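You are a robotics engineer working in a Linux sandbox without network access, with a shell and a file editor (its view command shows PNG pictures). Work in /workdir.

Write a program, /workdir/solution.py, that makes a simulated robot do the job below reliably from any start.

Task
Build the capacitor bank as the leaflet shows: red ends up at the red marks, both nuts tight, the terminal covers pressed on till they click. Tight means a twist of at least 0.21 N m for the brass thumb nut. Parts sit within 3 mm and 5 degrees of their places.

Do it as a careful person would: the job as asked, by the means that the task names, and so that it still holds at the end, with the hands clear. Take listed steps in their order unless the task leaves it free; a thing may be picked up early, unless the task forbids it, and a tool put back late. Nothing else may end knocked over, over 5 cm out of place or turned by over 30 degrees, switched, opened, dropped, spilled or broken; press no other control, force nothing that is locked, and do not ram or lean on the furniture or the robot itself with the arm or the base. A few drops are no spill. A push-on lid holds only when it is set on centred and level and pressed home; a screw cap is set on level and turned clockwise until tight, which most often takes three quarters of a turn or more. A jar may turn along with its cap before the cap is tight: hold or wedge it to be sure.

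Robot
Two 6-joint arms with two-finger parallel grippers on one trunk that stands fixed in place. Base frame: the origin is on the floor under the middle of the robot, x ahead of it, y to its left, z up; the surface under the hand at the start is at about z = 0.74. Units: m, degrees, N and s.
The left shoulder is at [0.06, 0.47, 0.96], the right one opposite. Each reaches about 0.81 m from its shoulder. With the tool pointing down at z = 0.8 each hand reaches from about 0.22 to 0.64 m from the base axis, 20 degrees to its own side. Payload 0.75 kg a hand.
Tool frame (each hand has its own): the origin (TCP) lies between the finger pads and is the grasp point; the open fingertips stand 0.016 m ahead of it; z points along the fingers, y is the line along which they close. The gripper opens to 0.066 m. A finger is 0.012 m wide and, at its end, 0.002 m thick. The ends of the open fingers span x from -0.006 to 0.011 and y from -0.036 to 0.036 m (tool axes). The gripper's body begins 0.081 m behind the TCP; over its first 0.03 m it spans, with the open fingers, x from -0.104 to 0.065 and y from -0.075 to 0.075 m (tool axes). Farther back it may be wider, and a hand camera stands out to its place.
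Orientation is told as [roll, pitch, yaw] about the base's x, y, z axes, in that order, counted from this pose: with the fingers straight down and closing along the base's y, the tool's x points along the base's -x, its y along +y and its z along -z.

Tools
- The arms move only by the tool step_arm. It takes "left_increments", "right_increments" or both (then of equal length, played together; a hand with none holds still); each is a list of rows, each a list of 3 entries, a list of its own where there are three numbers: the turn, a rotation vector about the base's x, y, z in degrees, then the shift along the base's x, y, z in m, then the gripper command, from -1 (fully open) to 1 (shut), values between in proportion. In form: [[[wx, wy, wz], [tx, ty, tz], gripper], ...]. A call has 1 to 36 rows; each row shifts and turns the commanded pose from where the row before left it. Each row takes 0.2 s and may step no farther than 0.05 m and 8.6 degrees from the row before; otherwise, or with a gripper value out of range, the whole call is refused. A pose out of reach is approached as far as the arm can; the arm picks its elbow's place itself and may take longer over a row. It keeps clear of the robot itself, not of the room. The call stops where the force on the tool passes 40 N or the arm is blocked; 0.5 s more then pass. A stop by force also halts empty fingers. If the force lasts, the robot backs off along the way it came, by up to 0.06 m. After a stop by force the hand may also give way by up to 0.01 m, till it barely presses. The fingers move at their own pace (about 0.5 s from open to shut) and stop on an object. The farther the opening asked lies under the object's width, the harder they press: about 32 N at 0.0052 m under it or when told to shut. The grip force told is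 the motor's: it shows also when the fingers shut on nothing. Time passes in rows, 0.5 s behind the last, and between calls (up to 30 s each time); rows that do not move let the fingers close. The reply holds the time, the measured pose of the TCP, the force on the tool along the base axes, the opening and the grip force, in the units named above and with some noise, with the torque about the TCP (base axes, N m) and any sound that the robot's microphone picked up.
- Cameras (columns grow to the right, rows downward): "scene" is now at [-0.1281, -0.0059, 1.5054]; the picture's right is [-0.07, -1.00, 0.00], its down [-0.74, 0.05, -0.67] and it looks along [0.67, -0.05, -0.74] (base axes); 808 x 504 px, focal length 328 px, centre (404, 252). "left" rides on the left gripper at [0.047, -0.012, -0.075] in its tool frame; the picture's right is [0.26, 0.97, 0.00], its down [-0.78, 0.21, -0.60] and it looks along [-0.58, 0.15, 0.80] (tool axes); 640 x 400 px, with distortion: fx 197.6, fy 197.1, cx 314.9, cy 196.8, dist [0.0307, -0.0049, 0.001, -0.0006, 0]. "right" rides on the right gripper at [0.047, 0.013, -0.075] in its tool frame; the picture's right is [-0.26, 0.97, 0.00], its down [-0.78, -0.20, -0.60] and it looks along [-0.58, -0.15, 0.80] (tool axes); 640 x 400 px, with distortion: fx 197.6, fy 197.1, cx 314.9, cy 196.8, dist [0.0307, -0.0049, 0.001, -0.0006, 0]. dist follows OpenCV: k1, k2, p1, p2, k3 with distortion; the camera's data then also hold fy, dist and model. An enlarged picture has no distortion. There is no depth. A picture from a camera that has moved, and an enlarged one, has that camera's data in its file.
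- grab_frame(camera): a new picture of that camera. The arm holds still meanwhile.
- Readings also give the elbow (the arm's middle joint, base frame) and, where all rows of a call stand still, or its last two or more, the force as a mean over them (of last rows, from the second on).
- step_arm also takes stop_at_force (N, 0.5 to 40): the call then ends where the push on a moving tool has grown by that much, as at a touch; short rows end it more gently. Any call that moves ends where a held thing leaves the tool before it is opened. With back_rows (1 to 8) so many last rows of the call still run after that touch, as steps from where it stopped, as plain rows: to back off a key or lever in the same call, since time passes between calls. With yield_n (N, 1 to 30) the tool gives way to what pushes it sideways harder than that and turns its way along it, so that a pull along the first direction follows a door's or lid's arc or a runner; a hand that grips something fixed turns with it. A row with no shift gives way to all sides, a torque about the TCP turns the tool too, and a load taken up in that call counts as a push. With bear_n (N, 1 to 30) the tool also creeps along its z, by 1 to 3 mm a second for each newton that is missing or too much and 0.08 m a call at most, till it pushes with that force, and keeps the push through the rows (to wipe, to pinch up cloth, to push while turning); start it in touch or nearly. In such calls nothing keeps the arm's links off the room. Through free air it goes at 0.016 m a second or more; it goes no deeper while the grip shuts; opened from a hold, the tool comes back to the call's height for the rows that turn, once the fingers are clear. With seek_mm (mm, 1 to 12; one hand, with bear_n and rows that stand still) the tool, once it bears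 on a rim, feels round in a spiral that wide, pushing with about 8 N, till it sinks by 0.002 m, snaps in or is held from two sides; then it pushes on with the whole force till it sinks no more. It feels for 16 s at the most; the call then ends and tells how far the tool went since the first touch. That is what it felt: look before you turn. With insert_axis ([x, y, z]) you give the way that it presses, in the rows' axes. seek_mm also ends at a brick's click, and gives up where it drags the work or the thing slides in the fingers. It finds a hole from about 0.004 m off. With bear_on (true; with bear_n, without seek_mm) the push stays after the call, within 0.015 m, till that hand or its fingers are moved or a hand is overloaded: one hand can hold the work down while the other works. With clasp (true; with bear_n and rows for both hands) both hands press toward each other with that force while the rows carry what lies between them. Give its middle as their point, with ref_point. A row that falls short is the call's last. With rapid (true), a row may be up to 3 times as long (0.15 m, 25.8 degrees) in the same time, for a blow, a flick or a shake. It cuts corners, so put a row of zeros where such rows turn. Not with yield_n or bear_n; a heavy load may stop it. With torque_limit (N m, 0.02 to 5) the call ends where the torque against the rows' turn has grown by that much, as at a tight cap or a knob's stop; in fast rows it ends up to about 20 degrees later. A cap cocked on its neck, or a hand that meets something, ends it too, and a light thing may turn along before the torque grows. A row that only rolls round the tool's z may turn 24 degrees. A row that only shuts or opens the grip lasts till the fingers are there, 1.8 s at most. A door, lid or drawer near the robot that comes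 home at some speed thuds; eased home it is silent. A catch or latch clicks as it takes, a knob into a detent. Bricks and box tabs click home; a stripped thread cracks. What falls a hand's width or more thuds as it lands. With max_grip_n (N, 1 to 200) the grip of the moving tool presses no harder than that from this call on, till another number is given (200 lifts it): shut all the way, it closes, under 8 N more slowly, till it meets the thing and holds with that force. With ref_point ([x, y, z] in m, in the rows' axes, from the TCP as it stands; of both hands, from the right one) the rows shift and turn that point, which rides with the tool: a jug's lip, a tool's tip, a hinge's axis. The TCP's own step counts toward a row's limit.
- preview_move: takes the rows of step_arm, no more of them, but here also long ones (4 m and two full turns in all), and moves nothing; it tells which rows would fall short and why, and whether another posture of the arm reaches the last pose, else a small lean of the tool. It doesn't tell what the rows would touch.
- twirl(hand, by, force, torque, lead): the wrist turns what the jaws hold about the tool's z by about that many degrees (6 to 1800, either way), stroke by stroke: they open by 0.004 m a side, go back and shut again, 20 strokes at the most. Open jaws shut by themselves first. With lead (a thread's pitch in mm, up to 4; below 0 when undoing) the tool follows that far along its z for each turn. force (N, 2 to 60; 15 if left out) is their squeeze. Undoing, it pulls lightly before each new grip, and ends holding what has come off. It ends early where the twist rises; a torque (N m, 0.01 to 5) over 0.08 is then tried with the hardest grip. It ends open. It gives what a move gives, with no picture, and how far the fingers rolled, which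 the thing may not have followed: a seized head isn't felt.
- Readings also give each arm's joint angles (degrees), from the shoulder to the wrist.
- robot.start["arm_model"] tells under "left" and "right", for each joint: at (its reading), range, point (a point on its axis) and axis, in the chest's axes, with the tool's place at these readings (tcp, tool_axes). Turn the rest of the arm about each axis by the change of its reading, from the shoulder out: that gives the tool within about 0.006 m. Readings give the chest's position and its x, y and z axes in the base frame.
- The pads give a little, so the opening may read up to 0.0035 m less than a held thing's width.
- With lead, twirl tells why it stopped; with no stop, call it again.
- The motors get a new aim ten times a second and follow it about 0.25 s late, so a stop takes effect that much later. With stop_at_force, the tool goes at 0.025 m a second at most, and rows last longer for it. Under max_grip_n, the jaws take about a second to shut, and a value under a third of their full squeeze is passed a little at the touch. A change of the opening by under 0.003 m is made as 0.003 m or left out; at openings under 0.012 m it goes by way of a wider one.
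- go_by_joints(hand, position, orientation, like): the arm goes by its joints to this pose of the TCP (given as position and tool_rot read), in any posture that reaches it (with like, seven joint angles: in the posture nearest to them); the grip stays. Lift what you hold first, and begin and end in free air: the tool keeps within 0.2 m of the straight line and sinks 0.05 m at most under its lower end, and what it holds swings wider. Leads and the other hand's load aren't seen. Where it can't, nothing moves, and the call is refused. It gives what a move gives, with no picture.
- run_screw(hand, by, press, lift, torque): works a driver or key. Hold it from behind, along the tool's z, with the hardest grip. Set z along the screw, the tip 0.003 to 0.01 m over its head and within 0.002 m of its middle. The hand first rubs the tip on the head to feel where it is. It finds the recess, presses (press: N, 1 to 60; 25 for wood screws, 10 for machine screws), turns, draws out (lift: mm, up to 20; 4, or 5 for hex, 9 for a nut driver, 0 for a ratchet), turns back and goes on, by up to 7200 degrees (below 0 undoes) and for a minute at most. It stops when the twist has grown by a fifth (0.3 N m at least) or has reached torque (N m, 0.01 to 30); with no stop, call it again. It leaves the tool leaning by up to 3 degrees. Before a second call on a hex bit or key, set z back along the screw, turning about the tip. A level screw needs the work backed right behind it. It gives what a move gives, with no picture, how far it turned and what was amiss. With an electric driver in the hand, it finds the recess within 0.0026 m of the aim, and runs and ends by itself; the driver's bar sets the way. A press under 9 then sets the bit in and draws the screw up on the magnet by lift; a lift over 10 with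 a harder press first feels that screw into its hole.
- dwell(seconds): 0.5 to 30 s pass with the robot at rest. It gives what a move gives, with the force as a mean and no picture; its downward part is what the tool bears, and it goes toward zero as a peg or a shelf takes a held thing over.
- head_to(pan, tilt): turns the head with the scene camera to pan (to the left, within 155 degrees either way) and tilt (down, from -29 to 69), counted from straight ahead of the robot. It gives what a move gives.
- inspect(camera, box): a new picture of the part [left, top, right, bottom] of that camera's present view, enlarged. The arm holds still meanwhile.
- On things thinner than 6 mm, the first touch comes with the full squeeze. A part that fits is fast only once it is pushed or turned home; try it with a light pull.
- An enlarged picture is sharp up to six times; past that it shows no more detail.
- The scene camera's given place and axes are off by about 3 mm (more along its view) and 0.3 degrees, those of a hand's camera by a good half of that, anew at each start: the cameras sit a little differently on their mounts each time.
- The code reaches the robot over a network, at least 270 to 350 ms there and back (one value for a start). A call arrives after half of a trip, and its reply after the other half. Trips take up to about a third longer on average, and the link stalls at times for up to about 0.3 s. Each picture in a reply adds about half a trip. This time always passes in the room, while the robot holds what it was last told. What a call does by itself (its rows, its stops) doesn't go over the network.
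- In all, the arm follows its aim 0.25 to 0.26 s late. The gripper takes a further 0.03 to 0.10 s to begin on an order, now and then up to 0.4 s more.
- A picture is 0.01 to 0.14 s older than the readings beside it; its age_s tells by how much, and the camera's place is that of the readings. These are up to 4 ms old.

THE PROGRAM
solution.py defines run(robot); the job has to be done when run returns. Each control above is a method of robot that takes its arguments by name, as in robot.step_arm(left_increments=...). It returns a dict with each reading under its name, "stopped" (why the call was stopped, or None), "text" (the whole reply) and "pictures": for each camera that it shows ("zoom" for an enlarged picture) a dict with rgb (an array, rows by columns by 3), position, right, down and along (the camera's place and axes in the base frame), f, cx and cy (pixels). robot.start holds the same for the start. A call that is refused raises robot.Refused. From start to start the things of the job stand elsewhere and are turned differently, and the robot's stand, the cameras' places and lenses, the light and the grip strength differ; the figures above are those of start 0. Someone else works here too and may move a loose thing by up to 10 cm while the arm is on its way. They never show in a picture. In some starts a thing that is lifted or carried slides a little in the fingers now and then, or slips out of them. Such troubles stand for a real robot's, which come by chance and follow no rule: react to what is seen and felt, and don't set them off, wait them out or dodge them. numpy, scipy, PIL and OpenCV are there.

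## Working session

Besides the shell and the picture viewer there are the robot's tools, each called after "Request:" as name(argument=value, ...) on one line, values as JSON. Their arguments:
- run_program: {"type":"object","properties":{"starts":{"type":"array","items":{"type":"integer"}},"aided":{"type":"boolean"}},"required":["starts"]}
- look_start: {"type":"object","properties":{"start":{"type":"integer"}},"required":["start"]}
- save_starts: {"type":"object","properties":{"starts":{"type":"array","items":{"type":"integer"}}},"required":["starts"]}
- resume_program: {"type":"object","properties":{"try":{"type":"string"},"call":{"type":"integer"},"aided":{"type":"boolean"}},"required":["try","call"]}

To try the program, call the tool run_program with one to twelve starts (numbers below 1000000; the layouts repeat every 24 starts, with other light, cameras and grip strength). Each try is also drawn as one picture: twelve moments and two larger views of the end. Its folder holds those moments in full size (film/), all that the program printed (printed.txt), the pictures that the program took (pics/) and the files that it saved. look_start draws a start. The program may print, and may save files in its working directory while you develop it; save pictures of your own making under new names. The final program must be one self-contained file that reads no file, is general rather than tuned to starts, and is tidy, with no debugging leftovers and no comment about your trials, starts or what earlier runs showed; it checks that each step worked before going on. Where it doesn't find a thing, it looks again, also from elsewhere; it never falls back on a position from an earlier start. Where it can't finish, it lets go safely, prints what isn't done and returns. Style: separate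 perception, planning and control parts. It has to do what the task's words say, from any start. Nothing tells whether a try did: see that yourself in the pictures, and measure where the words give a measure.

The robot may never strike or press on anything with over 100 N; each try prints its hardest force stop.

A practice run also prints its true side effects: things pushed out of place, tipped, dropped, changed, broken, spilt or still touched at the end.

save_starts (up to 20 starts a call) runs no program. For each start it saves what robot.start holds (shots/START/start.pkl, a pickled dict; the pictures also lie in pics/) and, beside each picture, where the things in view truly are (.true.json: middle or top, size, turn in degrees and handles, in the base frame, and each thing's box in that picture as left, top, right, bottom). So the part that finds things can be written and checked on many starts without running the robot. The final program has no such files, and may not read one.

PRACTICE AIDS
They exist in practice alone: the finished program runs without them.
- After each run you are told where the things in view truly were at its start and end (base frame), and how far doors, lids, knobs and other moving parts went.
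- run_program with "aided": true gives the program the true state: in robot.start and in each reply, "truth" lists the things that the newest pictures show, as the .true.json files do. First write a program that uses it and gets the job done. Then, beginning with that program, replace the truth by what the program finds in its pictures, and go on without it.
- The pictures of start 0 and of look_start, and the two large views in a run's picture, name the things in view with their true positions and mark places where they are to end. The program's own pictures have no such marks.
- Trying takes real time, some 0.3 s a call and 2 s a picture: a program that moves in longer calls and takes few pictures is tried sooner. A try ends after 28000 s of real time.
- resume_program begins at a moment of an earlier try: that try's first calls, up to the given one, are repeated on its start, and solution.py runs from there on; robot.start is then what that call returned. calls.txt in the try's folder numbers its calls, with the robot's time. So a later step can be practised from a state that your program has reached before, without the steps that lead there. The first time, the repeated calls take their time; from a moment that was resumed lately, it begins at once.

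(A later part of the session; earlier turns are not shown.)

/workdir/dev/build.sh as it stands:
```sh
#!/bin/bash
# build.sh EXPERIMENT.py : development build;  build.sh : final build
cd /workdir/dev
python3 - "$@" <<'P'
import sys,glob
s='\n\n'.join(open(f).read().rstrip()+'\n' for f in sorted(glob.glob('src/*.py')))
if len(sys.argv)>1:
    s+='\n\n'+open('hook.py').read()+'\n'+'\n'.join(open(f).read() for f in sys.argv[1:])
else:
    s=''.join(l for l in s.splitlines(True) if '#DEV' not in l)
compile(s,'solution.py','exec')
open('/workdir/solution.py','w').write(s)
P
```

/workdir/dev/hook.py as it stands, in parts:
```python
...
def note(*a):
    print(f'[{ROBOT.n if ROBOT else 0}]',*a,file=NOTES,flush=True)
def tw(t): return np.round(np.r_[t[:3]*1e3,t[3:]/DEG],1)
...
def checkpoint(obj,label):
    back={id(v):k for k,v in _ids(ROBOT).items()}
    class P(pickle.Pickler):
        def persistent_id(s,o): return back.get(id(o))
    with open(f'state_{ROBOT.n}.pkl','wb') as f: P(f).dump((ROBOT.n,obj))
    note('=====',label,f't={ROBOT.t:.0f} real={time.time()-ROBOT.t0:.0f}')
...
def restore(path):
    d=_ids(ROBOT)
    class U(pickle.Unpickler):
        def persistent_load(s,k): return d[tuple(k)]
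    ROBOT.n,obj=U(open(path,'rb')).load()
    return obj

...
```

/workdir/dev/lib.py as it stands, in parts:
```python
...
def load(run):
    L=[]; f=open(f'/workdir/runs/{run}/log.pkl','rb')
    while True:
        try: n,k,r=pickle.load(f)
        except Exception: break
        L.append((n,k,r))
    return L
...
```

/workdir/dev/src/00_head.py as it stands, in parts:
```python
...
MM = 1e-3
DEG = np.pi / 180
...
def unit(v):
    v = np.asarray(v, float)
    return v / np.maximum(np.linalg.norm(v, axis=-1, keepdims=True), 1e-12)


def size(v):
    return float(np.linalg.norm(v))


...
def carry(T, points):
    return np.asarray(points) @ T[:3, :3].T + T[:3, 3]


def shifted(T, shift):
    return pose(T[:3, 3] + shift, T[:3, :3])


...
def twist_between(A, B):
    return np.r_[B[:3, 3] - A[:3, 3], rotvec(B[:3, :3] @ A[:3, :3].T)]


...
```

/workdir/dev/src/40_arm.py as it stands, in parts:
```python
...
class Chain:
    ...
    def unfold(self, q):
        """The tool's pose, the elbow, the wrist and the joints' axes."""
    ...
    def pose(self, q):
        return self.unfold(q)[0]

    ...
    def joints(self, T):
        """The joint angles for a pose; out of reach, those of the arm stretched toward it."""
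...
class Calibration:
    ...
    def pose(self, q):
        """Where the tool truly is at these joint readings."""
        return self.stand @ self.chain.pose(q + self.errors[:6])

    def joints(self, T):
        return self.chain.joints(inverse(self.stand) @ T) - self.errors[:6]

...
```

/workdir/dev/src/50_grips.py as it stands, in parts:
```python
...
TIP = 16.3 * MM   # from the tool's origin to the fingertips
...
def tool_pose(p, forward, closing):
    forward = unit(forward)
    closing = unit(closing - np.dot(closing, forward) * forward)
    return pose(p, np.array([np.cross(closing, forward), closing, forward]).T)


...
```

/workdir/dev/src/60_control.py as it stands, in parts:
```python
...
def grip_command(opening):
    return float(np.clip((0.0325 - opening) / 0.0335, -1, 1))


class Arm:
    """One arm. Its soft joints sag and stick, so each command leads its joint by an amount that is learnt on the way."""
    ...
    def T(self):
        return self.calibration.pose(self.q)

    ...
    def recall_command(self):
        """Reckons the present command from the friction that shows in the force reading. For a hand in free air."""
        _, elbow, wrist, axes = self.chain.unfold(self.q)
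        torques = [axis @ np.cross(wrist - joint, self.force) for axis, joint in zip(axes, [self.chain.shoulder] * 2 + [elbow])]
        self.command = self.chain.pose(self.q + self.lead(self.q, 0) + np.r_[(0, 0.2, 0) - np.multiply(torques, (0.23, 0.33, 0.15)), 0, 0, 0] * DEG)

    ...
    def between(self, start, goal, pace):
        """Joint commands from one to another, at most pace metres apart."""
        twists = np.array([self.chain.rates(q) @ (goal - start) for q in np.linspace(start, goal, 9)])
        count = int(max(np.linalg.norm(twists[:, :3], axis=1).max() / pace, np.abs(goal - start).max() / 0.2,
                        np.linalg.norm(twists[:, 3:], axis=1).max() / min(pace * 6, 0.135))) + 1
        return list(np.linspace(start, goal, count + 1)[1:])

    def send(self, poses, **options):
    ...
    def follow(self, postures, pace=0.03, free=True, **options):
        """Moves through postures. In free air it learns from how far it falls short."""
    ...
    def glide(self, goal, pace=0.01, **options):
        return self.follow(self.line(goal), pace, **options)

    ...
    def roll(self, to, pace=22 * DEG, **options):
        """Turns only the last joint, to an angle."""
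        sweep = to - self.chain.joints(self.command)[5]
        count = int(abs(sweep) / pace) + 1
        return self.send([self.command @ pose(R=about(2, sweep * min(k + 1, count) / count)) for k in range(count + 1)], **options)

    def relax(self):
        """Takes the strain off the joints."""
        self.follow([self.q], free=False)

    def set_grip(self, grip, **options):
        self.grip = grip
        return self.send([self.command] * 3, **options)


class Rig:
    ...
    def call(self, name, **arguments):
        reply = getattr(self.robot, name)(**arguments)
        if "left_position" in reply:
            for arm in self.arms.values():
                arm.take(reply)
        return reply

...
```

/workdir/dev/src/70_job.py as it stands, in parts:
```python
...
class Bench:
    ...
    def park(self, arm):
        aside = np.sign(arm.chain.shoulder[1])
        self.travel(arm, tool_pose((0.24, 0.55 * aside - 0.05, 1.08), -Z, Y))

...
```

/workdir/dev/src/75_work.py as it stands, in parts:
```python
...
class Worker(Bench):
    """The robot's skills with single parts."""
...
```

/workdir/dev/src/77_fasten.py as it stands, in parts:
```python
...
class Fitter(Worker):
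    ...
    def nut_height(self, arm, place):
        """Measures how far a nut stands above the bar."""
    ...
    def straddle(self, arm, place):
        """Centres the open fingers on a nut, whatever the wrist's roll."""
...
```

```bash
cd /workdir/dev; ./nt 023_start1 start | cut -c1-170
```

```text
[0] start q [-62.14 28.05 54.2 -0.03 98.55 -62.14] e [0.13 -1.27 -0.42 0 0 0] F [-0.7 -1.1 0.7] p [-0.6 -1.1 -13 1.5 0.8 -0.1]
[0] [[-1 0 0.01 0.29]
 [0 1 -0.01 0.04]
 [-0.01 -0.01 -1 1.05]
 [0 0 0 1]]
[2] there q [-45.43 55.7 25.62 0.5 99.08 -0.25] e [0.18 -1.72 -0.94 -0.37 0.36 0.11] F [17.5 -17.4 4.8] p [-1.7 1 -22.3 1.9 1.4 0]
[3] roll -150 q [-45.43 55.84 26.29 -0.04 98.59 -149.74] e [0.19 -1.86 -1.62 0.17 0.86 -0.26] F [-0.2 -1.6 -3.9] p [-3.2 -0.2 -27.2 1.7 2 -0.5]
[4] roll -60 q [-45.35 55.76 23.86 0.09 100.33 -60.33] e [0.1 -1.77 0.79 0.04 -0.88 0.33] F [-18.7 18.9 -5.6] p [-2 0.4 -13.8 1.3 1.3 0.2]
[5] roll 30 q [-45.37 55.7 25.5 0.43 99.13 29.7] e [0.13 -1.72 -0.83 -0.3 0.31 0.31] F [12.6 -11.5 2.6] p [-1.4 1.1 -21.7 1.8 1.4 0.2]
[6] roll 120 q [-45.36 55.32 27.98 0.04 97.37 119.95] e [0.12 -1.34 -3.31 0.09 2.07 0.05] F [24.1 -24.6 3] p [-2.6 0.6 -30.7 1.8 1.9 -0.1]
[7] roll 30 q [-45.37 55.07 26.66 0.46 98.46 30.1] e [0.13 -1.1 -1.98 -0.33 0.98 -0.1] F [-9 10.7 -5.1] p [-1.6 1.5 -21.4 1.7 1.2 -0.2]
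[8] roll -60 q [-45.41 55.12 25.43 0.26 99.29 -59.46] e [0.16 -1.14 -0.76 -0.13 0.15 -0.54] F [-17.7 17 -6.6] p [-2.1 0.5 -15.5 1.3 1.1 -0.7]
[9] roll -150 q [-45.37 55.42 26.28 -0.06 98.79 -149.58] e [0.12 -1.42 -1.64 0.19 0.67 -0.42] F [-12 11.7 -6.7] p [-3.1 0.5 -22.9 1.6 1.8 -0.6]
[10] roll 0 q [-45.41 55.3 25.43 0.41 99.27 -0.35] e [0.17 -1.32 -0.76 -0.27 0.17 0.35] F [13.9 -13.7 4.6] p [-1.8 0.8 -17.3 1.5 1.2 0.2]
[11] sync 1.2 q [-45.41 55.43 24.99 0.3 99.58 -0.26] e [0.16 -1.45 -0.32 -0.17 -0.14 0.26] F [9.7 -9.2 3.8] p [-2 0.6 -16.3 1.5 1.2 0.1]
[12] still q [-45.4 55.36 25.14 0.3 99.5 -0.35] e [0.16 -1.38 -0.47 -0.17 -0.06 0.35] F [8.3 -10.1 3.4] p [-2 0.7 -16.4 1.5 1.2 0.2]
[13] roll -150 q [-45.28 55.54 24.85 0 99.61 -149.78] e [0.04 -1.55 -0.2 0.13 -0.16 -0.22] F [-5 3.9 -1.9] p [-1.7 0.6 -16.7 1.3 1.4 -0.3]
[14] roll -60 q [-45.28 55.26 25 0.03 99.38 -60.27] e [0.03 -1.28 -0.34 0.11 0.08 0.27] F [12.8 -14.1 6] p [-1.2 0.3 -14.7 1 1.2 0.2]
[15] roll 30 q [-45.27 55.32 26.31 0.2 98.71 29.86] e [0.03 -1.34 -1.65 -0.07 0.74 0.14] F [20.2 -19.2 4.1] p [-1.6 1.6 -22.1 1.6 1.5 0.1]
[16] roll 120 q [-45.28 55.36 24.94 0.21 99.47 119.66] e [0.03 -1.37 -0.27 -0.08 -0.03 0.34] F [-16.8 17.4 -6.2] p [-0.9 0.9 -15.3 1.2 1.1 0.3]
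[17] roll 30 q [-45.27 55.4 24.67 0.16 99.6 30.36] e [0.02 -1.43 0.01 -0.03 -0.16 -0.36] F [-1.3 0.2 1.5] p [-0.8 0.7 -14.4 1.1 1.1 -0.4]
[18] roll -60 q [-45.29 55.17 25.74 0.23 99.07 -59.95] e [0.04 -1.19 -1.07 -0.09 0.37 -0.05] F [16.4 -14.8 6.1] p [-1.4 1.3 -17.6 1.4 1.3 -0.1]
[19] roll -150 q [-45.29 55.5 25.3 0.14 99.24 -149.66] e [0.04 -1.51 -0.65 0 0.22 -0.34] F [17.6 -16.7 4.7] p [-1.3 0.8 -18.6 1.4 1.4 -0.4]
[20] roll 0 q [-45.28 55.36 25.13 0.2 99.3 -0.25] e [0.04 -1.38 -0.47 -0.07 0.15 0.25] F [-1.1 1.8 -0.9] p [-0.9 0.8 -16.4 1.3 1.2 0.2]
[21] sync 1.2 q [-45.27 55.43 24.99 0.2 99.39 -0.14] e [0.03 -1.45 -0.32 -0.07 0.06 0.14] F [-3 2.8 -2.2] p [-0.8 0.8 -16.3 1.3 1.2 0.1]
[22] still q [-45.27 55.39 25.05 0.2 99.36 -0.13] e [0.02 -1.4 -0.39 -0.07 0.08 0.14] F [12.9 -11.3 4] p [-0.8 0.9 -16.2 1.3 1.2 0.1]
[23] ! step_arm stopped in row 1 (left hand): the force on the tool changed by as much as was asked; the commanded pose now lies on the row's line, as far along as the to
[23] stopped q [-45.25 55.24 25.09 0.2 99.27 -0.12] e [0.1 -1.35 -0.49 -0.17 0.33 0.15] F [12.2 -12.4 5.6] p [-0.7 0.1 -16.1 1.2 0.9 0.1]
[23] recalled q [-45.25 55.24 25.09 0.2 99.27 -0.12] e [0.1 -1.35 -0.49 -0.17 0.33 0.15] F [12.2 -12.4 5.6] p [-0.7 0.1 -16.1 1.2 0.9 0.1]
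[25] there q [-45.01 56.58 24.33 -0.1 99.59 0.08] e [0.06 -1.7 -1.37 -0.02 0.78 0.11] F [-12.2 11.9 -6.9] p [-1.4 0.7 -24.2 1.6 1.6 0.1]
[26] roll -150 q [-45.03 56.9 23.67 -0.15 99.97 -149.85] e [0.08 -2.03 -0.71 0.02 0.4 -0.14] F [18.1 -18.5 4.8] p [-1.5 0.3 -24.1 1.6 1.7 -0.2]
[27] roll -60 q [-45.04 56.65 24.55 -0.1 99.43 -60.16] e [0.09 -1.78 -1.58 -0.02 0.94 0.15] F [19.7 -19.8 4.1] p [-1.7 0.5 -26.1 1.7 1.7 0.1]
[28] roll 30 q [-45.01 56.58 24.38 -0.06 99.53 29.58] e [0.06 -1.7 -1.42 -0.05 0.84 0.42] F [13.5 -14 2.4] p [-1.3 0.7 -24.5 1.6 1.6 0.4]
[29] roll 120 q [-44.97 56.6 25.5 -0.26 98.86 119.89] e [0.02 -1.72 -2.54 0.14 1.51 0.11] F [0.9 -0.9 -5.4] p [-2 1 -30.4 1.8 2 0.1]
[30] roll 30 q [-45.02 56.26 24.97 0.06 99.08 30.09] e [0.07 -1.37 -2.03 -0.19 1.3 -0.09] F [18.4 -17.8 4.1] p [-0.9 0.8 -24.3 1.6 1.3 -0.1]
[31] roll -60 q [-45.04 56.54 24.26 -0.06 99.69 -59.64] e [0.09 -1.66 -1.31 -0.07 0.69 -0.36] F [18 -17.6 4.2] p [-1.6 0.7 -23.5 1.7 1.6 -0.4]
[32] roll -150 q [-45.03 56.71 23.78 -0.06 100.01 -149.64] e [0.08 -1.85 -0.78 -0.07 0.35 -0.36] F [5.2 -6 0.4] p [-1.5 0.7 -22.7 1.7 1.6 -0.4]
[33] roll 0 q [-45 56.41 25.52 -0.11 98.96 -0.32] e [0.05 -1.55 -2.52 -0.03 1.39 0.31] F [22.8 -23.5 3.9] p [-2 1.4 -28.7 1.9 1.9 0.3]
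[34] sync 1.2 q [-44.99 56.44 25.07 -0.1 99.29 -0.21] e [0.04 -1.58 -2.07 -0.03 1.06 0.21] F [-8.5 9.3 -8.2] p [-1.9 1.4 -26.6 1.9 1.8 0.2]
[35] still q [-45 56.25 25.2 -0.1 99.25 -0.22] e [0.05 -1.39 -2.2 -0.03 1.1 0.21] F [-6.5 7.9 -7] p [-2 1.4 -25.4 1.8 1.7 0.2]
[36] roll -150 q [-44.96 56.61 23.97 -0.23 100.02 -149.7] e [0.02 -1.74 -0.98 0.1 0.33 -0.29] F [-2.6 2.9 -5] p [-1.8 1.1 -22.6 1.6 1.8 -0.3]
[37] roll -60 q [-45.01 56.56 23.95 -0.11 99.9 -60.13] e [0.06 -1.68 -0.97 -0.03 0.46 0.13] F [19.2 -18.5 4.1] p [-1.5 0.7 -22 1.6 1.5 0.1]
[38] roll 30 q [-44.98 56.23 25.05 -0.15 99.26 29.8] e [0.03 -1.34 -2.1 0.01 1.12 0.2] F [20.3 -20.3 4.7] p [-1.7 1.2 -24.4 1.6 1.7 0.2]
[39] roll 120 q [-44.99 56.77 23.08 -0.29 100.66 119.76] e [0.04 -1.89 -0.12 0.15 -0.28 0.23] F [11.5 -11.9 1.6] p [-2.1 0.8 -19.7 1.5 1.7 0.2]
[40] roll 30 q [-44.96 56.4 24.37 -0.15 99.78 30.12] e [0.01 -1.52 -1.41 0 0.6 -0.11] F [19.1 -18.9 4.1] p [-1.6 1.4 -22.6 1.6 1.7 -0.1]
[41] roll -60 q [-45 56.28 24.81 -0.14 99.46 -59.52] e [0.06 -1.41 -1.82 0 0.89 -0.48] F [-10.5 11.2 -7.7] p [-1.9 1.1 -23.6 1.7 1.6 -0.5]
[42] roll -150 q [-44.99 56.57 22.89 -0.12 100.73 -149.82] e [0.05 -1.72 0.12 -0.02 -0.38 -0.18] F [0.3 0.4 0.4] p [-1.5 0.9 -16.7 1.4 1.4 -0.2]
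[43] roll 0 q [-44.94 56.48 22.93 -0.1 100.59 -0.06] e [0 -1.63 0.09 -0.04 -0.25 0.06] F [-13.8 14.2 -5.7] p [-0.8 1 -16 1.3 1.2 0.1]
[44] torque stop q [-44.96 56.18 24.39 -0.15 99.76 99.72] e [0.01 -1.33 -1.37 0.01 0.57 0.28] F [-0.4 0.2 -2.6] p [-1.5 1.3 -20.5 1.5 1.5 0.3]
[45] still q [-44.95 56.28 24.14 -0.15 99.91 99.73] e [0 -1.43 -1.11 0.01 0.42 0.27] F [0.6 0.6 -2.1] p [-1.4 1.3 -20.2 1.5 1.5 0.3]
[46] roll -150 q [-44.97 56.26 25.23 -0.13 99.28 -149.49] e [0.03 -1.41 -2.2 -0.02 1.04 -0.5] F [22.1 -21.5 4.2] p [-2 1.7 -25.6 1.8 1.8 -0.5]
[47] roll -60 q [-44.93 56.21 24.08 -0.2 100.17 -60.17] e [-0.01 -1.37 -1.04 0.06 0.15 0.16] F [9.2 -8.5 1.6] p [-1.9 1.8 -19.2 1.6 1.6 0.2]
[48] roll 30 q [-44.93 56.39 21.8 -0.22 101.23 29.92] e [-0.01 -1.56 1.26 0.07 -0.93 0.08] F [-18.5 19.4 -5.6] p [-0.6 0.4 -9.3 0.8 0.9 0.1]
[49] roll 120 q [-44.94 56.64 23.37 -0.11 100.41 119.64] e [-0.01 -1.79 -0.33 -0.03 -0.08 0.36] F [13.6 -14.4 3.7] p [-1.2 1.4 -19.8 1.6 1.5 0.4]
[50] roll 30 q [-44.91 56.33 25.02 -0.22 99.48 30.35] e [-0.04 -1.48 -2 0.08 0.86 -0.35] F [9.2 -9.7 -1.4] p [-1.9 2 -25.2 1.8 1.9 -0.3]
[51] roll -60 q [-44.93 56.46 23.68 -0.21 100.11 -59.46] e [-0.02 -1.61 -0.66 0.08 0.23 -0.54] F [4.1 -4.9 0.3] p [-1.1 1 -19.6 1.4 1.5 -0.5]
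[52] roll -150 q [-44.92 56.45 23.97 -0.16 99.91 -149.85] e [-0.02 -1.6 -0.95 0.03 0.43 -0.14] F [17.5 -18.3 3.8] p [-1 1.2 -21 1.5 1.5 -0.1]
[53] roll 0 q [-44.92 56.41 23.46 0 100.23 -0.32] e [-0.03 -1.56 -0.43 -0.14 0.1 0.31] F [13 -12.2 4] p [-0.4 1.5 -18 1.4 1.3 0.4]
```

```bash
cd /workdir/runs; cat */notes.txt | grep '  ! ' | grep -v twirl | sed 's/^\[[0-9]*\] *! //; s/row [0-9]*/row N/; s/(left hand)/(H)/; s/(right hand)/(H)/' | cut -c1-420 | sort | uniq -c | sort -rn | head -12; ls 022_start1/state*
```

```text
      5 step_arm None ['stops so far: 1, the hardest at 44 N']
      5 step_arm None ['stops so far: 1, the hardest at 41 N']
      2 step_arm stopped in row N (H): the force on the tool changed by as much as was asked; the commanded pose now lies on the row's line, as far along as the tool got ['stops so far: 1, the hardest at 44 N', "stopped in row 2 (right hand): the force on the tool changed by as much as was asked; the commanded pose now lies on the row's line, as far along as the tool got"]
      1 step_arm stopped in row N (H): the force on the tool passed its limit at 44 N (the readings are from after the stop); the commanded pose is now the measured one ['stops so far: 1, the hardest at 44 N', 'stopped in row 3 (right hand): the force on the tool passed its limit at 44 N (the readings are from after the stop); the commanded pose is now the measured one']
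      1 step_arm stopped in row N (H): the force on the tool passed its limit at 41 N (the readings are from after the stop); the commanded pose is now the measured one ['stops so far: 1, the hardest at 41 N', 'stopped in row 3 (right hand): the force on the tool passed its limit at 41 N (the readings are from after the stop); the commanded pose is now the measured one']
      1 step_arm stopped in row N (H): the force on the tool passed its limit at 40 N (the readings are from after the stop); the commanded pose is now the measured one ['stopped in row 14 (left hand): the force on the tool passed its limit at 40 N (the readings are from after the stop); the commanded pose is now the measured one']
      1 step_arm stopped in row N (H): the force on the tool changed by as much as was asked; the commanded pose now lies on the row's line, as far along as the tool got ['stops so far: 1, the hardest at 44 N', "stopped in row 7 (right hand): the force on the tool changed by as much as was asked; the commanded pose now lies on the row's line, as far along as the tool got"]
      1 step_arm stopped in row N (H): the force on the tool changed by as much as was asked; the commanded pose now lies on the row's line, as far along as the tool got ['stops so far: 1, the hardest at 41 N', "stopped in row 4 (right hand): the force on the tool changed by as much as was asked; the commanded pose now lies on the row's line, as far along as the tool got"]
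      1 step_arm stopped in row N (H): the force on the tool changed by as much as was asked; the commanded pose now lies on the row's line, as far along as the tool got ['stops so far: 1, the hardest at 41 N', "stopped in row 3 (right hand): the force on the tool changed by as much as was asked; the commanded pose now lies on the row's line, as far along as the tool got"]
      1 step_arm stopped in row N (H): the force on the tool changed by as much as was asked; the commanded pose now lies on the row's line, as far along as the tool got ['stops so far: 1, the hardest at 41 N', "stopped in row 2 (right hand): the force on the tool changed by as much as was asked; the commanded pose now lies on the row's line, as far along as the tool got"]
      1 step_arm stopped in row N (H): the force on the tool changed by as much as was asked; the commanded pose now lies on the row's line, as far along as the tool got ["stopped in row 1 (left hand): the force on the tool changed by as much as was asked; the commanded pose now lies on the row's line, as far along as the tool got"]
      1 step_arm None ['left hand out of reach, approached as far as the arm can: row N (row 10: joint 5 at its end (1 is at the shoulder); short by 0.01 m and 0.0 degrees)']
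022_start1/state_1060.pkl
022_start1/state_755.pkl
022_start1/state_891.pkl
022_start1/state_963.pkl
```

```bash
cd /workdir/dev; cat > exp14.py <<'E'
def job(robot):
    B=restore('/workdir/runs/022_start1/state_1060.pkl'); rig=B.rig
    def show(label,r=None):
        note(label,'q5',round(arm.q[5]/DEG,1),'M',arm.torque,'F',arm.force,'open',round(arm.opening*1e3,1),'tool',tw(twist_between(T0,arm.T)))
    for arm,place in ((rig.right,B.places[15]),):
        arm.recall_command(); T0=arm.T
        arm.glide(shifted(arm.T,Z*0.003)); arm.roll(-150*DEG); show('back')
        B.straddle(arm,place); arm.glide(shifted(arm.T,Z*0.002)); arm.relax(); T0=arm.T
        arm.set_grip(1.0); show('shut')
        for k in range(15):
            r=arm.roll(arm.chain.joints(arm.command)[5]+20*DEG,pace=5.1*DEG); show('roll')
        arm.set_grip(grip_command(0.038)); show('open'); note('H',B.nut_height(arm,place)*1e3)
        checkpoint(B,'end')
E
./build.sh exp14.py
```

```text
(no output)
```

Request:
resume_program(try="022_start1", call=1060)

```text
start 1: the program ran to its end; ended at 1850 s after 28 calls; force stops 1, the hardest at 40 N; side effects: none; picture: runs/024_start1/film.png
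truly, at the start (base frame, m): capacitor cell middle [0.312, 0.274, 0.763], turned 149.0 degrees; capacitor cell middle [0.471, 0.228, 0.792], turned 74.0 degrees; capacitor cell middle [0.384, 0.044, 0.763], turned 109.0 degrees; capacitor cell middle [0.395, 0.152, 0.792], turned 102.0 degrees; capacitor cell middle [0.678, 0.145, 0.763], turned -29.0 degrees; capacitor cell middle [0.547, 0.228, 0.792], turned 130.0 degrees; link bar middle [0.329, -0.117, 0.756], turned 5.0 degrees; link bar middle [0.333, -0.168, 0.756], turned 2.0 degrees; link bar middle [0.337, -0.22, 0.756], turned 4.0 degrees; link bar middle [0.341, -0.272, 0.756], turned 6.0 degrees; link bar middle [0.344, -0.324, 0.756], turned 3.0 degrees; cell spacer middle [0.565, -0.13, 0.759], turned -93.0 degrees; clamp bar middle [0.642, -0.134, 0.761], turned -93.0 degrees; red terminal middle [0.665, -0.42, 0.756], turned -38.0 degrees; white terminal middle [0.575, -0.433, 0.756], turned 63.0 degrees; red terminal cover middle [0.505, -0.394, 0.751], turned 80.0 degrees
truly, at the end (base frame, m): capacitor cell middle [0.457, -0.055, 0.799], turned 147.0 degrees; capacitor cell middle [0.46, -0.002, 0.799], turned -127.0 degrees; capacitor cell middle [0.452, -0.158, 0.799], turned 147.0 degrees; capacitor cell middle [0.455, -0.106, 0.799], turned 25.0 degrees; capacitor cell middle [0.447, -0.262, 0.799], turned 146.0 degrees; capacitor cell middle [0.45, -0.21, 0.799], turned -175.0 degrees; link bar middle [0.459, -0.028, 0.756], turned 87.0 degrees; link bar middle [0.454, -0.132, 0.756], turned 87.0 degrees; cell spacer middle [0.454, -0.133, 0.821], turned -93.0 degrees; clamp bar middle [0.454, -0.132, 0.849], turned -93.0 degrees; red terminal middle [0.46, -0.003, 0.855], turned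 -8.0 degrees; white terminal middle [0.447, -0.262, 0.855], turned 85.0 degrees; red terminal cover middle [0.505, -0.394, 0.751], turned 80.0 degrees; brass thumb nut middle [0.444, -0.316, 0.86], turned -174.0 degrees; black terminal cover middle [0.439, -0.492, 0.751], turned -120.0 degrees; brass thumb nut middle [0.463, 0.051, 0.86], turned 92.0 degrees
```

```bash
cd /workdir/dev; ./nt 024_start1 . | cut -c1-170
```

```text
[1062] back q5 -150.5 M [0 -0.07 0] F [13.5 5.6 -3.7] open 38.6 tool [3 2.2 8.1 3.2 0.5 -176.3]
[1062] straddle [3.5 3.8 7.8 0.7 -1.6 0.2]
[1063] straddle [1.8 -1.3 0 0.9 -0.2 -1]
[1064] straddle [0.2 -0.3 -1.6 0.5 -0.2 -0.4]
[1065] straddle [0.1 -0.2 -1.6 0.4 -0.2 -0.3]
[1070] shut q5 -151.6 M [0.08 0.09 -0.09] F [8.7 4.6 -0.2] open 26.4 tool [-0.6 1.9 -0.1 0.2 0.1 -0.1]
[1071] roll q5 -133.4 M [-0.2 0.39 0.39] F [9.5 6 1.2] open 26.4 tool [-1.5 3.3 -0.3 0.2 0 -18]
[1072] roll q5 -112.6 M [-0.06 0.35 0.34] F [8.2 6.6 0.4] open 27.0 tool [-1.9 5.8 -0.1 0.2 -0.1 -38.3]
[1073] roll q5 -93.4 M [-0.07 0.09 0.54] F [4.4 6.5 -0.1] open 26.1 tool [-1 7.3 0 0.8 -0.3 -57.5]
[1074] roll q5 -73.5 M [0.4 -0.32 0.52] F [0.7 4.4 -0.5] open 26.4 tool [-0.8 8.3 0.5 1 -0.4 -77.3]
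[1075] roll q5 -52.5 M [0.06 0.18 0.46] F [8.9 9.2 -0.5] open 26.1 tool [-0.8 11.1 1.1 1.4 -0.4 -97.9]
[1076] roll q5 -32.7 M [0.23 -0.31 0.48] F [1.4 6.6 -0.1] open 25.8 tool [-1.2 10.1 1.1 1.2 -0.4 -117.7]
[1077] roll q5 -11.1 M [0.13 -0.5 -0.05] F [1.7 6 -5.8] open 21.5 tool [1.4 9 2 2 -0.5 -139.4]
[1078] ! step_arm stopped in row 5 (right hand): the held thing left the tool; the commanded pose is now the measured one ['stopped in row 5 (right hand): the held thing 
[1078] roll q5 8.7 M [-0.15 0.31 -0.05] F [-1.7 -0.8 -2.7] open 0.0 tool [2.1 4.7 2.9 1.7 -0.8 -159.5]
[1079] roll q5 28.6 M [0.09 -0.41 0.09] F [-5.2 -2.9 -1.9] open 0.0 tool [2.2 4.5 3 2.2 -1.2 -179.1]
[1080] roll q5 48.9 M [0.12 -0.4 0.1] F [-4.3 -2.7 -1.8] open 0.0 tool [1.2 3.5 2.7 -2 1.6 160.9]
[1081] roll q5 68.8 M [0.1 -0.44 0.15] F [-13.7 -6.3 -1.3] open 0.0 tool [0.4 3.8 3.4 -1.9 1.7 141.2]
[1082] roll q5 88.9 M [0.07 -0.42 0.12] F [-15.1 -6.7 -2.1] open 0.0 tool [0.1 3.8 3.8 -1.9 1.6 121.2]
[1083] roll q5 109.2 M [0.02 -0.17 0.1] F [-13 -5.9 -1.1] open 0.0 tool [0.4 3.6 5.2 -1.9 1.6 101]
[1084] roll q5 128.6 M [0.08 -0.42 0.11] F [-16 -6.2 -1.1] open 0.0 tool [0.2 4 6.2 -1.6 1.6 81.4]
[1085] roll q5 149.1 M [0.26 -0.34 0] F [-14.6 -6.1 -2.2] open 0.0 tool [0.4 4.2 5.3 -1.5 1.6 60.9]
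[1086] open q5 149.1 M [-0.01 -0.13 0.02] F [-2.9 -0.8 0] open 38.0 tool [0.6 4.3 5.4 -1.5 1.5 60.9]
[1087] bearings right 0.31 389 [1.3 -2.7 0.5 -0.2 -1.3 2.1]
[1088] sight right nut 0.22 124 [-0.3 -0.1 3.3 0 -0.2 0]
[1088] Traceback (most recent call last):
 File "solution.py", line 1897, in run
 try: job(robot)
 ~~~^^^^^^^
 File "solution.py", line 1911, in job
 arm.set_grip(grip_command(0.038)); show('open'); note('H',B.nut_height(arm,place)*1e3)
 ~~~~~~~~~~~~^^^^^^^^^^^
 File "solution.py", line 1784, in nut_height
 raise Trouble(f"{place.name} doesn't show on its post")
<run_path>.Trouble: nut 1 doesn't show on its post
```

```bash
cd /workdir/dev; cat > exp15.py <<'E'
def job(robot):
    B=Worker(robot); rig=B.rig; arm=rig.right
    def sync():
        C=arm.command; e=Rotation.from_matrix(C[:3,:3]@np.diag([-1.0,1,-1])).as_euler('xyz',degrees=True)
        rig.call('go_by_joints',hand=arm.side,position=C[:3,3].tolist(),orientation=e.tolist())
    B.park(rig.left)
    for p,lean in (((0.47,-0.2,0.93),0),((0.47,0.05,0.93),30)):
        out=unit((np.array(p)-arm.chain.shoulder)*(1,1,0))
        goal=tool_pose(p,np.sin(lean*DEG)*out-np.cos(lean*DEG)*Z,np.cross(Z,out))
        arm.follow([arm.calibration.joints(goal)]); arm.relax(); sync(); note('q',arm.q/DEG)
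        c0=arm.chain.joints(arm.command); q0=arm.q.copy(); note('e',(c0-q0)/DEG)
        for j,amp in ((4,1),(3,1),(0,0.6),(2,1.5),(1,2.5)):
            c=c0.copy(); rows=[]
            for v in np.array([0.15,0.3,0.45,0.6,1.0,0.85,0.7,0.55,0.4,0,-0.6,-0.3,0])*amp:
                c[j]=c0[j]+v*DEG
                arm.send([arm.chain.pose(x) for x in arm.between(arm.chain.joints(arm.command),c,0.02)]); rows.append(np.r_[v,(arm.q-q0)/DEG])
            note('joint',j,'\n',np.array(rows).T)
E
./build.sh exp15.py; python3 - <<'E'
exec(open('/workdir/dev/lib.py').read())
import os
for run in sorted(os.listdir('/workdir/runs')):
    if not os.path.exists(f'/workdir/runs/{run}/log.pkl') or int(run[:3])<12: continue
    f=[(r['right_finger_force'],r['left_finger_force']) for n,k,r in load(run) if 'right_finger_force' in r]
    if f: print(run,np.percentile(np.array(f),90,axis=0).round(1),np.max(f,0))
E
```

```text
012_start4 [0.1 0.1] [0.2 0.2]
013_start4 [0.1 0.1] [0.3 0.3]
014_start1 [27.3  0.1] [28.   0.2]
014_start4 [33.4  0.1] [33.6  0.2]
016_start1 [0.1 0.1] [0.1 0.1]
017_start1 [27.2 27.1] [27.7 27.4]
018_start1 [27.1 27. ] [27.8 27.3]
019_start1 [27.3 26.9] [27.9 27.6]
020_start1 [27.3  0.2] [27.7  0.3]
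021_start1 [27.3  0.1] [27.9  0.3]
022_start1 [27.3  0.1] [27.7 26.9]
023_start1 [0.1 0.1] [0.2 0.2]
024_start1 [27.1  0.1] [27.6  0.1]
```

Request:
run_program(starts=[1])

```text
start 1: the program ran to its end; ended at 160 s after 137 calls; force stops 0; side effects: none; picture: runs/025_start1/film.png
truly, at the start (base frame, m): capacitor cell middle [0.312, 0.274, 0.763], turned 149.0 degrees; capacitor cell middle [0.471, 0.228, 0.792], turned 74.0 degrees; capacitor cell middle [0.384, 0.044, 0.763], turned 109.0 degrees; capacitor cell middle [0.395, 0.152, 0.792], turned 102.0 degrees; capacitor cell middle [0.678, 0.145, 0.763], turned -29.0 degrees; capacitor cell middle [0.547, 0.228, 0.792], turned 130.0 degrees; link bar middle [0.329, -0.117, 0.756], turned 5.0 degrees; link bar middle [0.333, -0.168, 0.756], turned 2.0 degrees; link bar middle [0.337, -0.22, 0.756], turned 4.0 degrees; link bar middle [0.341, -0.272, 0.756], turned 6.0 degrees; link bar middle [0.344, -0.324, 0.756], turned 3.0 degrees; cell spacer middle [0.565, -0.13, 0.759], turned -93.0 degrees; clamp bar middle [0.642, -0.134, 0.761], turned -93.0 degrees; red terminal middle [0.665, -0.42, 0.756], turned -38.0 degrees; white terminal middle [0.575, -0.433, 0.756], turned 63.0 degrees; red terminal cover middle [0.505, -0.394, 0.751], turned 80.0 degrees
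truly, at the end (base frame, m): capacitor cell middle [0.312, 0.274, 0.763], turned 149.0 degrees; capacitor cell middle [0.471, 0.228, 0.792], turned 74.0 degrees; capacitor cell middle [0.384, 0.044, 0.763], turned 109.0 degrees; capacitor cell middle [0.395, 0.152, 0.792], turned 102.0 degrees; capacitor cell middle [0.678, 0.145, 0.763], turned -29.0 degrees; capacitor cell middle [0.547, 0.228, 0.792], turned 130.0 degrees; link bar middle [0.329, -0.117, 0.756], turned 5.0 degrees; link bar middle [0.333, -0.168, 0.756], turned 2.0 degrees; link bar middle [0.337, -0.22, 0.756], turned 4.0 degrees; link bar middle [0.341, -0.272, 0.756], turned 6.0 degrees; link bar middle [0.344, -0.324, 0.756], turned 3.0 degrees; cell spacer middle [0.565, -0.13, 0.759], turned -93.0 degrees; clamp bar middle [0.642, -0.134, 0.761], turned -93.0 degrees; red terminal cover middle [0.505, -0.394, 0.751], turned 80.0 degrees; brass thumb nut middle [0.427, -0.432, 0.746], turned -71.0 degrees; black terminal cover middle [0.439, -0.492, 0.751], turned -120.0 degrees
```

```bash
cd /workdir/dev; sed 's/ -0\. /  0. /g' /workdir/runs/025_start1/notes.txt | cut -c1-120 | head -90
```

```text
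[1] travel left 1 [-1.6 -0.9 -1.5  0.4  0.   0. ] q [  8.79 -33.77 116.9    0.4   96.81   8.84]
[4] q [33.51 29.01 73.17 -0.1  78.13  0.23]
[4] e [-0.   -1.52 -0.35  0.06 -0.14 -0.01]
[17] joint 4 
 [[ 0.15  0.3   0.45  0.6   1.    0.85  0.7   0.55  0.4   0.   -0.6  -0.3   0.  ]
 [ 0.02  0.01  0.01  0.    0.03  0.03  0.03  0.03  0.04  0.01  0.02  0.04  0.02]
 [ 0.01 -0.05 -0.04 -0.11 -0.08 -0.12 -0.1  -0.13 -0.12 -0.1  -0.11 -0.12 -0.15]
 [-0.06  0.01 -0.04  0.05 -0.01  0.07  0.03  0.06  0.03 -0.07 -0.11 -0.12 -0.04]
 [ 0.    0.    0.    0.    0.    0.    0.    0.    0.    0.    0.    0.    0.  ]
 [ 0.05 -0.06  0.09  0.16  0.28  0.25  0.37  0.37  0.39  0.47 -0.08 -0.27 -0.41]
 [ 0.02  0.01  0.01  0.    0.03  0.03  0.03  0.03  0.04  0.01  0.02  0.04  0.03]]
[30] joint 3 
 [[ 0.15  0.3   0.45  0.6   1.    0.85  0.7   0.55  0.4   0.   -0.6  -0.3   0.  ]
 [ 0.02  0.01  0.02  0.02  0.01 -0.01 -0.02 -0.04 -0.05 -0.01 -0.02 -0.03  0.01]
 [-0.11 -0.12 -0.14 -0.15 -0.15 -0.16 -0.18 -0.18 -0.16 -0.21 -0.16 -0.17 -0.17]
 [-0.13 -0.17 -0.15 -0.16 -0.11 -0.11 -0.09 -0.11 -0.16 -0.11 -0.18 -0.16 -0.16]
 [-0.    0.41  0.41  0.41  0.82  0.92  0.92  0.92  0.51  0.1  -0.31 -0.31 -0.31]
 [-0.26 -0.11 -0.11 -0.09 -0.14 -0.13 -0.13 -0.01  0.02  0.02  0.04  0.03  0.03]
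 [ 0.02  0.03  0.03  0.03  0.04 -0.1  -0.11 -0.13 -0.16 -0.13 -0.16 -0.17 -0.12]]
[43] joint 0 
 [[ 0.09  0.18  0.27  0.36  0.6   0.51  0.42  0.33  0.24  0.   -0.36 -0.18  0.  ]
 [ 0.01 -0.01  0.16  0.28  0.43  0.45  0.44  0.43  0.42  0.21 -0.23 -0.23 -0.16]
 [-0.2  -0.2  -0.23 -0.23 -0.28 -0.28 -0.29 -0.3  -0.31 -0.28 -0.27 -0.29 -0.29]
 [-0.11 -0.09 -0.09 -0.03  0.01  0.02  0.05  0.07  0.09  0.05 -0.02  0.04  0.03]
 [-0.31 -0.21 -0.21 -0.21 -0.21 -0.21 -0.1  -0.1  -0.1  -0.1   0.    0.    0.  ]
 [-0.09 -0.11 -0.09 -0.14 -0.14 -0.14 -0.16 -0.17 -0.18 -0.16 -0.11 -0.15 -0.14]
 [-0.13 -0.17 -0.1   0.02  0.08 -0.01  0.06  0.05 -0.06 -0.06 -0.03 -0.03  0.04]]
[56] joint 2 
 [[ 0.22  0.45  0.68  0.9   1.5   1.27  1.05  0.83  0.6   0.   -0.9  -0.45  0.  ]
 [-0.09 -0.09 -0.08 -0.08 -0.1  -0.04 -0.02 -0.03 -0.04 -0.03  0.   -0.02 -0.02]
 [-0.36 -0.35 -0.35 -0.35 -0.38 -0.32 -0.32 -0.36 -0.36 -0.35 -0.36 -0.35 -0.4 ]
 [ 0.19  0.25  0.41  0.59  0.7   0.69  0.9   0.93  0.9   0.54 -0.54 -0.69 -0.17]
 [-0.    0.1   0.1   0.1   0.1   0.    0.    0.    0.11  0.1   0.   -0.01  0.1 ]
 [-0.33 -0.3  -0.26  0.06  0.08  0.13 -0.07 -0.08 -0.04  0.   -0.09 -0.05 -0.13]
 [ 0.11  0.09  0.1   0.1   0.08  0.16  0.18  0.17  0.14  0.15  0.1   0.09  0.16]]
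[69] joint 1 
 [[ 0.38  0.75  1.12  1.5   2.5   2.12  1.75  1.38  1.    0.   -1.5  -0.75  0.  ]
 [-0.04 -0.04  0.01  0.01 -0.01 -0.02 -0.02  0.   -0.03  0.    0.   -0.01  0.  ]
 [-0.4  -0.38 -0.32  0.3   1.18  1.26  1.27  1.29  1.23  0.99 -0.6  -0.66 -0.74]
 [ 0.04  0.01  0.11 -0.03 -0.02  0.   -0.03 -0.08 -0.02 -0.04 -0.11 -0.09  0.08]
 [ 0.1   0.1   0.    0.    0.01  0.01  0.01  0.01  0.01  0.01  0.    0.   -0.01]
 [-0.24 -0.13 -0.39 -0.17 -0.16  0.05  0.16  0.19  0.09  0.06 -0.09 -0.15 -0.44]
 [ 0.04  0.04  0.11  0.11  0.19  0.08  0.08  0.19  0.07  0.1   0.1   0.09  0.1 ]]
[72] q [51.61 48.11 44.16  0.06 57.63 -0.29]
[72] e [-0.03 -1.86 -0.12  0.03 -0.32 -0.11]
[85] joint 4 
 [[ 0.15  0.3   0.45  0.6   1.    0.85  0.7   0.55  0.4   0.   -0.6  -0.3   0.  ]
 [-0.01 -0.01  0.    0.02  0.01  0.01 -0.02 -0.02 -0.01  0.02  0.02  0.03  0.  ]
 [-0.01 -0.11 -0.09 -0.16  0.01 -0.05 -0.07 -0.13 -0.1  -0.16 -0.09 -0.17 -0.2 ]
 [ 0.01  0.38  0.44  0.64  0.29  0.36  0.12  0.24  0.17  0.6   0.45  0.57  0.55]
 [ 0.01  0.01  0.   -0.13 -0.13 -0.13 -0.11 -0.11 -0.11 -0.13 -0.13 -0.13 -0.18]
 [-0.   -0.17 -0.15 -0.28  0.8   0.69  0.75  0.59  0.63 -0.54 -0.46 -0.6  -0.65]
 [-0.02 -0.02  0.    0.09  0.08  0.07  0.04  0.04  0.05  0.08  0.09  0.1   0.01]]
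[98] joint 3 
 [[ 0.15  0.3   0.45  0.6   1.    0.85  0.7   0.55  0.4   0.   -0.6  -0.3   0.  ]
 [-0.01 -0.01  0.03 -0.02  0.03  0.03  0.03  0.02  0.02  0.01 -0.01  0.    0.01]
 [-0.18 -0.23 -0.21 -0.18 -0.23 -0.24 -0.2  -0.28 -0.22 -0.19 -0.2  -0.2  -0.17]
 [ 0.48  0.55  0.49  0.36  0.41  0.41  0.24  0.37  0.48  0.53  0.56  0.46  0.3 ]
 [ 0.01  0.01  0.04  0.19  0.87  0.87  0.87  0.88  0.29  0.05 -0.35 -0.48 -0.3 ]
 [-0.6  -0.62 -0.58 -0.18 -0.19 -0.27 -0.14 -0.29 -0.67 -0.24 -0.36 -0.27 -0.02]
 [-0.01 -0.01  0.09 -0.03  0.16  0.16  0.16  0.15  0.12  0.07  0.01  0.09  0.09]]
[111] joint 0 
 [[ 0.09  0.18  0.27  0.36  0.6   0.51  0.42  0.33  0.24  0.   -0.36 -0.18  0.  ]
 [-0.03  0.01  0.06  0.19  0.62  0.63  0.6   0.57  0.38  0.26 -0.29 -0.34 -0.19]
 [-0.13 -0.25 -0.26 -0.22 -0.32 -0.17 -0.15 -0.29 -0.15 -0.22 -0.29 -0.31 -0.2 ]
 [ 0.15  0.33  0.27  0.13  0.36 -0.04 -0.15  0.1  -0.18 -0.12  0.08  0.15 -0.03]
 [-0.16 -0.18 -0.21 -0.17 -0.43 -0.25 -0.12 -0.1   0.01 -0.21 -0.06  0.08  0.  ]
 [ 0.07 -0.08 -0.02  0.09 -0.15  0.21  0.29  0.09  0.23  0.15 -0.1  -0.14  0.04]
 [-0.02  0.02  0.08  0.    0.16  0.16  0.06  0.02 -0.2  -0.1  -0.05 -0.16  0.01]]
[124] joint 2 
 [[ 0.22  0.45  0.68  0.9   1.5   1.27  1.05  0.83  0.6   0.   -0.9  -0.45  0.  ]
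 [-0.18 -0.18 -0.16 -0.14 -0.08 -0.07 -0.07 -0.1  -0.05 -0.07 -0.05 -0.05 -0.03]
 [-0.38 -0.31 -0.31 -0.34 -0.42 -0.28 -0.3  -0.37 -0.35 -0.35 -0.3  -0.26 -0.3 ]
 [ 0.74  0.55  0.51  0.94  1.34  1.06  1.07  0.9   0.8   0.55 -0.2   0.07  0.24]
 [-0.01 -0.02 -0.02 -0.04 -0.14 -0.14 -0.26 -0.18 -0.21 -0.19 -0.14 -0.14 -0.16]
 [-0.56  0.05  0.09 -0.3  -0.32  0.22  0.13  0.17 -0.45 -0.1  -0.11 -0.61 -0.34]
 [ 0.03  0.03  0.05  0.07  0.09  0.1   0.16  0.01  0.06  0.04  0.12  0.12  0.14]]
[137] joint 1 
 [[ 0.38  0.75  1.12  1.5   2.5   2.12  1.75  1.38  1.    0.   -1.5  -0.75  0.  ]
 [-0.04 -0.04 -0.04 -0.03 -0.02 -0.02 -0.01  0.   -0.01 -0.01 -0.02  0.    0.01]
 [-0.33 -0.35 -0.25 -0.25  0.94  0.95  0.94  0.95  0.98  0.89 -0.72 -0.73 -0.58]
 [ 0.29  0.35  0.38  0.73  0.51  0.53  0.57  0.19  0.09  0.28  0.75  0.67 -0.15]
 [-0.15 -0.15 -0.27 -0.28 -0.29 -0.29 -0.3  -0.12 -0.18 -0.06 -0.04 -0.18 -0.18]
 [-0.36 -0.4  -0.53 -0.58 -0.45 -0.38 -0.31  0.06  0.13 -0.16 -0.63 -0.45  0.33]
 [ 0.14  0.13  0.2   0.21  0.22  0.22  0.24  0.24  0.17  0.11  0.09  0.18  0.19]]
```

```bash
cd /workdir/dev; cat > exp16.py <<'E'
def job(robot):
    B=Worker(robot); rig=B.rig; arm=rig.right
    def sync():
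        C=arm.command; e=Rotation.from_matrix(C[:3,:3]@np.diag([-1.0,1,-1])).as_euler('xyz',degrees=True)
        rig.call('go_by_joints',hand=arm.side,position=C[:3,3].tolist(),orientation=e.tolist())
    PLAY=[0,0,0,0]
    def lead(self,q,heading):
        _, elbow, wrist, _ = self.chain.unfold(q)
        reach, forearm = (size((wrist - joint)[:2]) for joint in (self.chain.shoulder, elbow))
        sag, play = np.array([[0, -3.1 * reach, -1.5 * forearm, 0, 0, 0], [PLAY[0], 2.3 * reach, 1.4 * forearm, *PLAY[1:]]]) * DEG
        return sag + play * heading + self.trim.mean(0) + np.diff(self.trim, axis=0)[0] * heading / 2
    Arm.lead=lead
    def steer(self, goal, points=None, **options):
        full = self.calibration.joints(goal) - self.q
        rates = self.chain.rates(self.q)
        arms = (carry(self.T, [Z * TIP]) if points is None else points) - self.T[:3, 3]
        effect = np.vstack([(rates[:3] + np.cross(rates[3:].T, way).T) * [[1], [1], [0.35]] for way in arms] + [rates[3:] * 0.03])
        jolts = (np.linalg.norm(effect, axis=0) * np.array([0.06, 0.1, 0.12, 0.05, 0.06, 0.1]) * DEG) ** 2
        steps = [np.linalg.lstsq(effect * moving, effect @ full, rcond=None)[0] * moving for moving in itertools.product((0, 1), repeat=6)]
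        step = min(steps, key=lambda step: size(effect @ (step - full)) ** 2 + jolts @ (step != 0))
        return self.follow([self.q + step], 0.008 if size(goal[:3, 3] - self.T[:3, 3]) > 0.008 else 0.003, **options)
    B.park(rig.left); R={}; L=[]
    for k,(p,lean) in enumerate((((0.47,-0.26,0.90),0),((0.47,-0.05,0.90),10),((0.47,0.05,0.90),30))):
        out=unit((np.array(p)-arm.chain.shoulder)*(1,1,0))
        goal=tool_pose(p,np.sin(lean*DEG)*out-np.cos(lean*DEG)*Z,np.cross(Z,out))
        arm.follow([arm.calibration.joints(goal)]); arm.relax(); sync(); note('q',arm.q/DEG)
        for v,(play,fn) in enumerate(itertools.product(([.08,0,0,0],[.12,.12,.2,.2],[.15,.22,.38,.3]),(Arm.steer,steer))):
            PLAY[:]=play; dice=np.random.default_rng(k); E=[]
            for t in range(9):
                g=shifted(goal,np.r_[dice.normal(size=2)*1.5,(8,3,0)[t%3]]*MM); e=[]
                for _ in range(3):
                    q=arm.q; fn(arm,g); m=twist_between(g@pose(Z*TIP),arm.T@pose(Z*TIP)); e.append([size(m[:2])*1e3,m[2]*1e3,size(m[3:])/DEG])
                E.append(e)
            note(k,play,'new' if v%2 else 'old',np.sqrt(np.mean(np.square(E),0)).T.ravel()); R[k,v]=np.array(E)
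    pickle.dump(R,open('R.pkl','wb'))
E
./build.sh exp16.py
```

```text
(no output)
```

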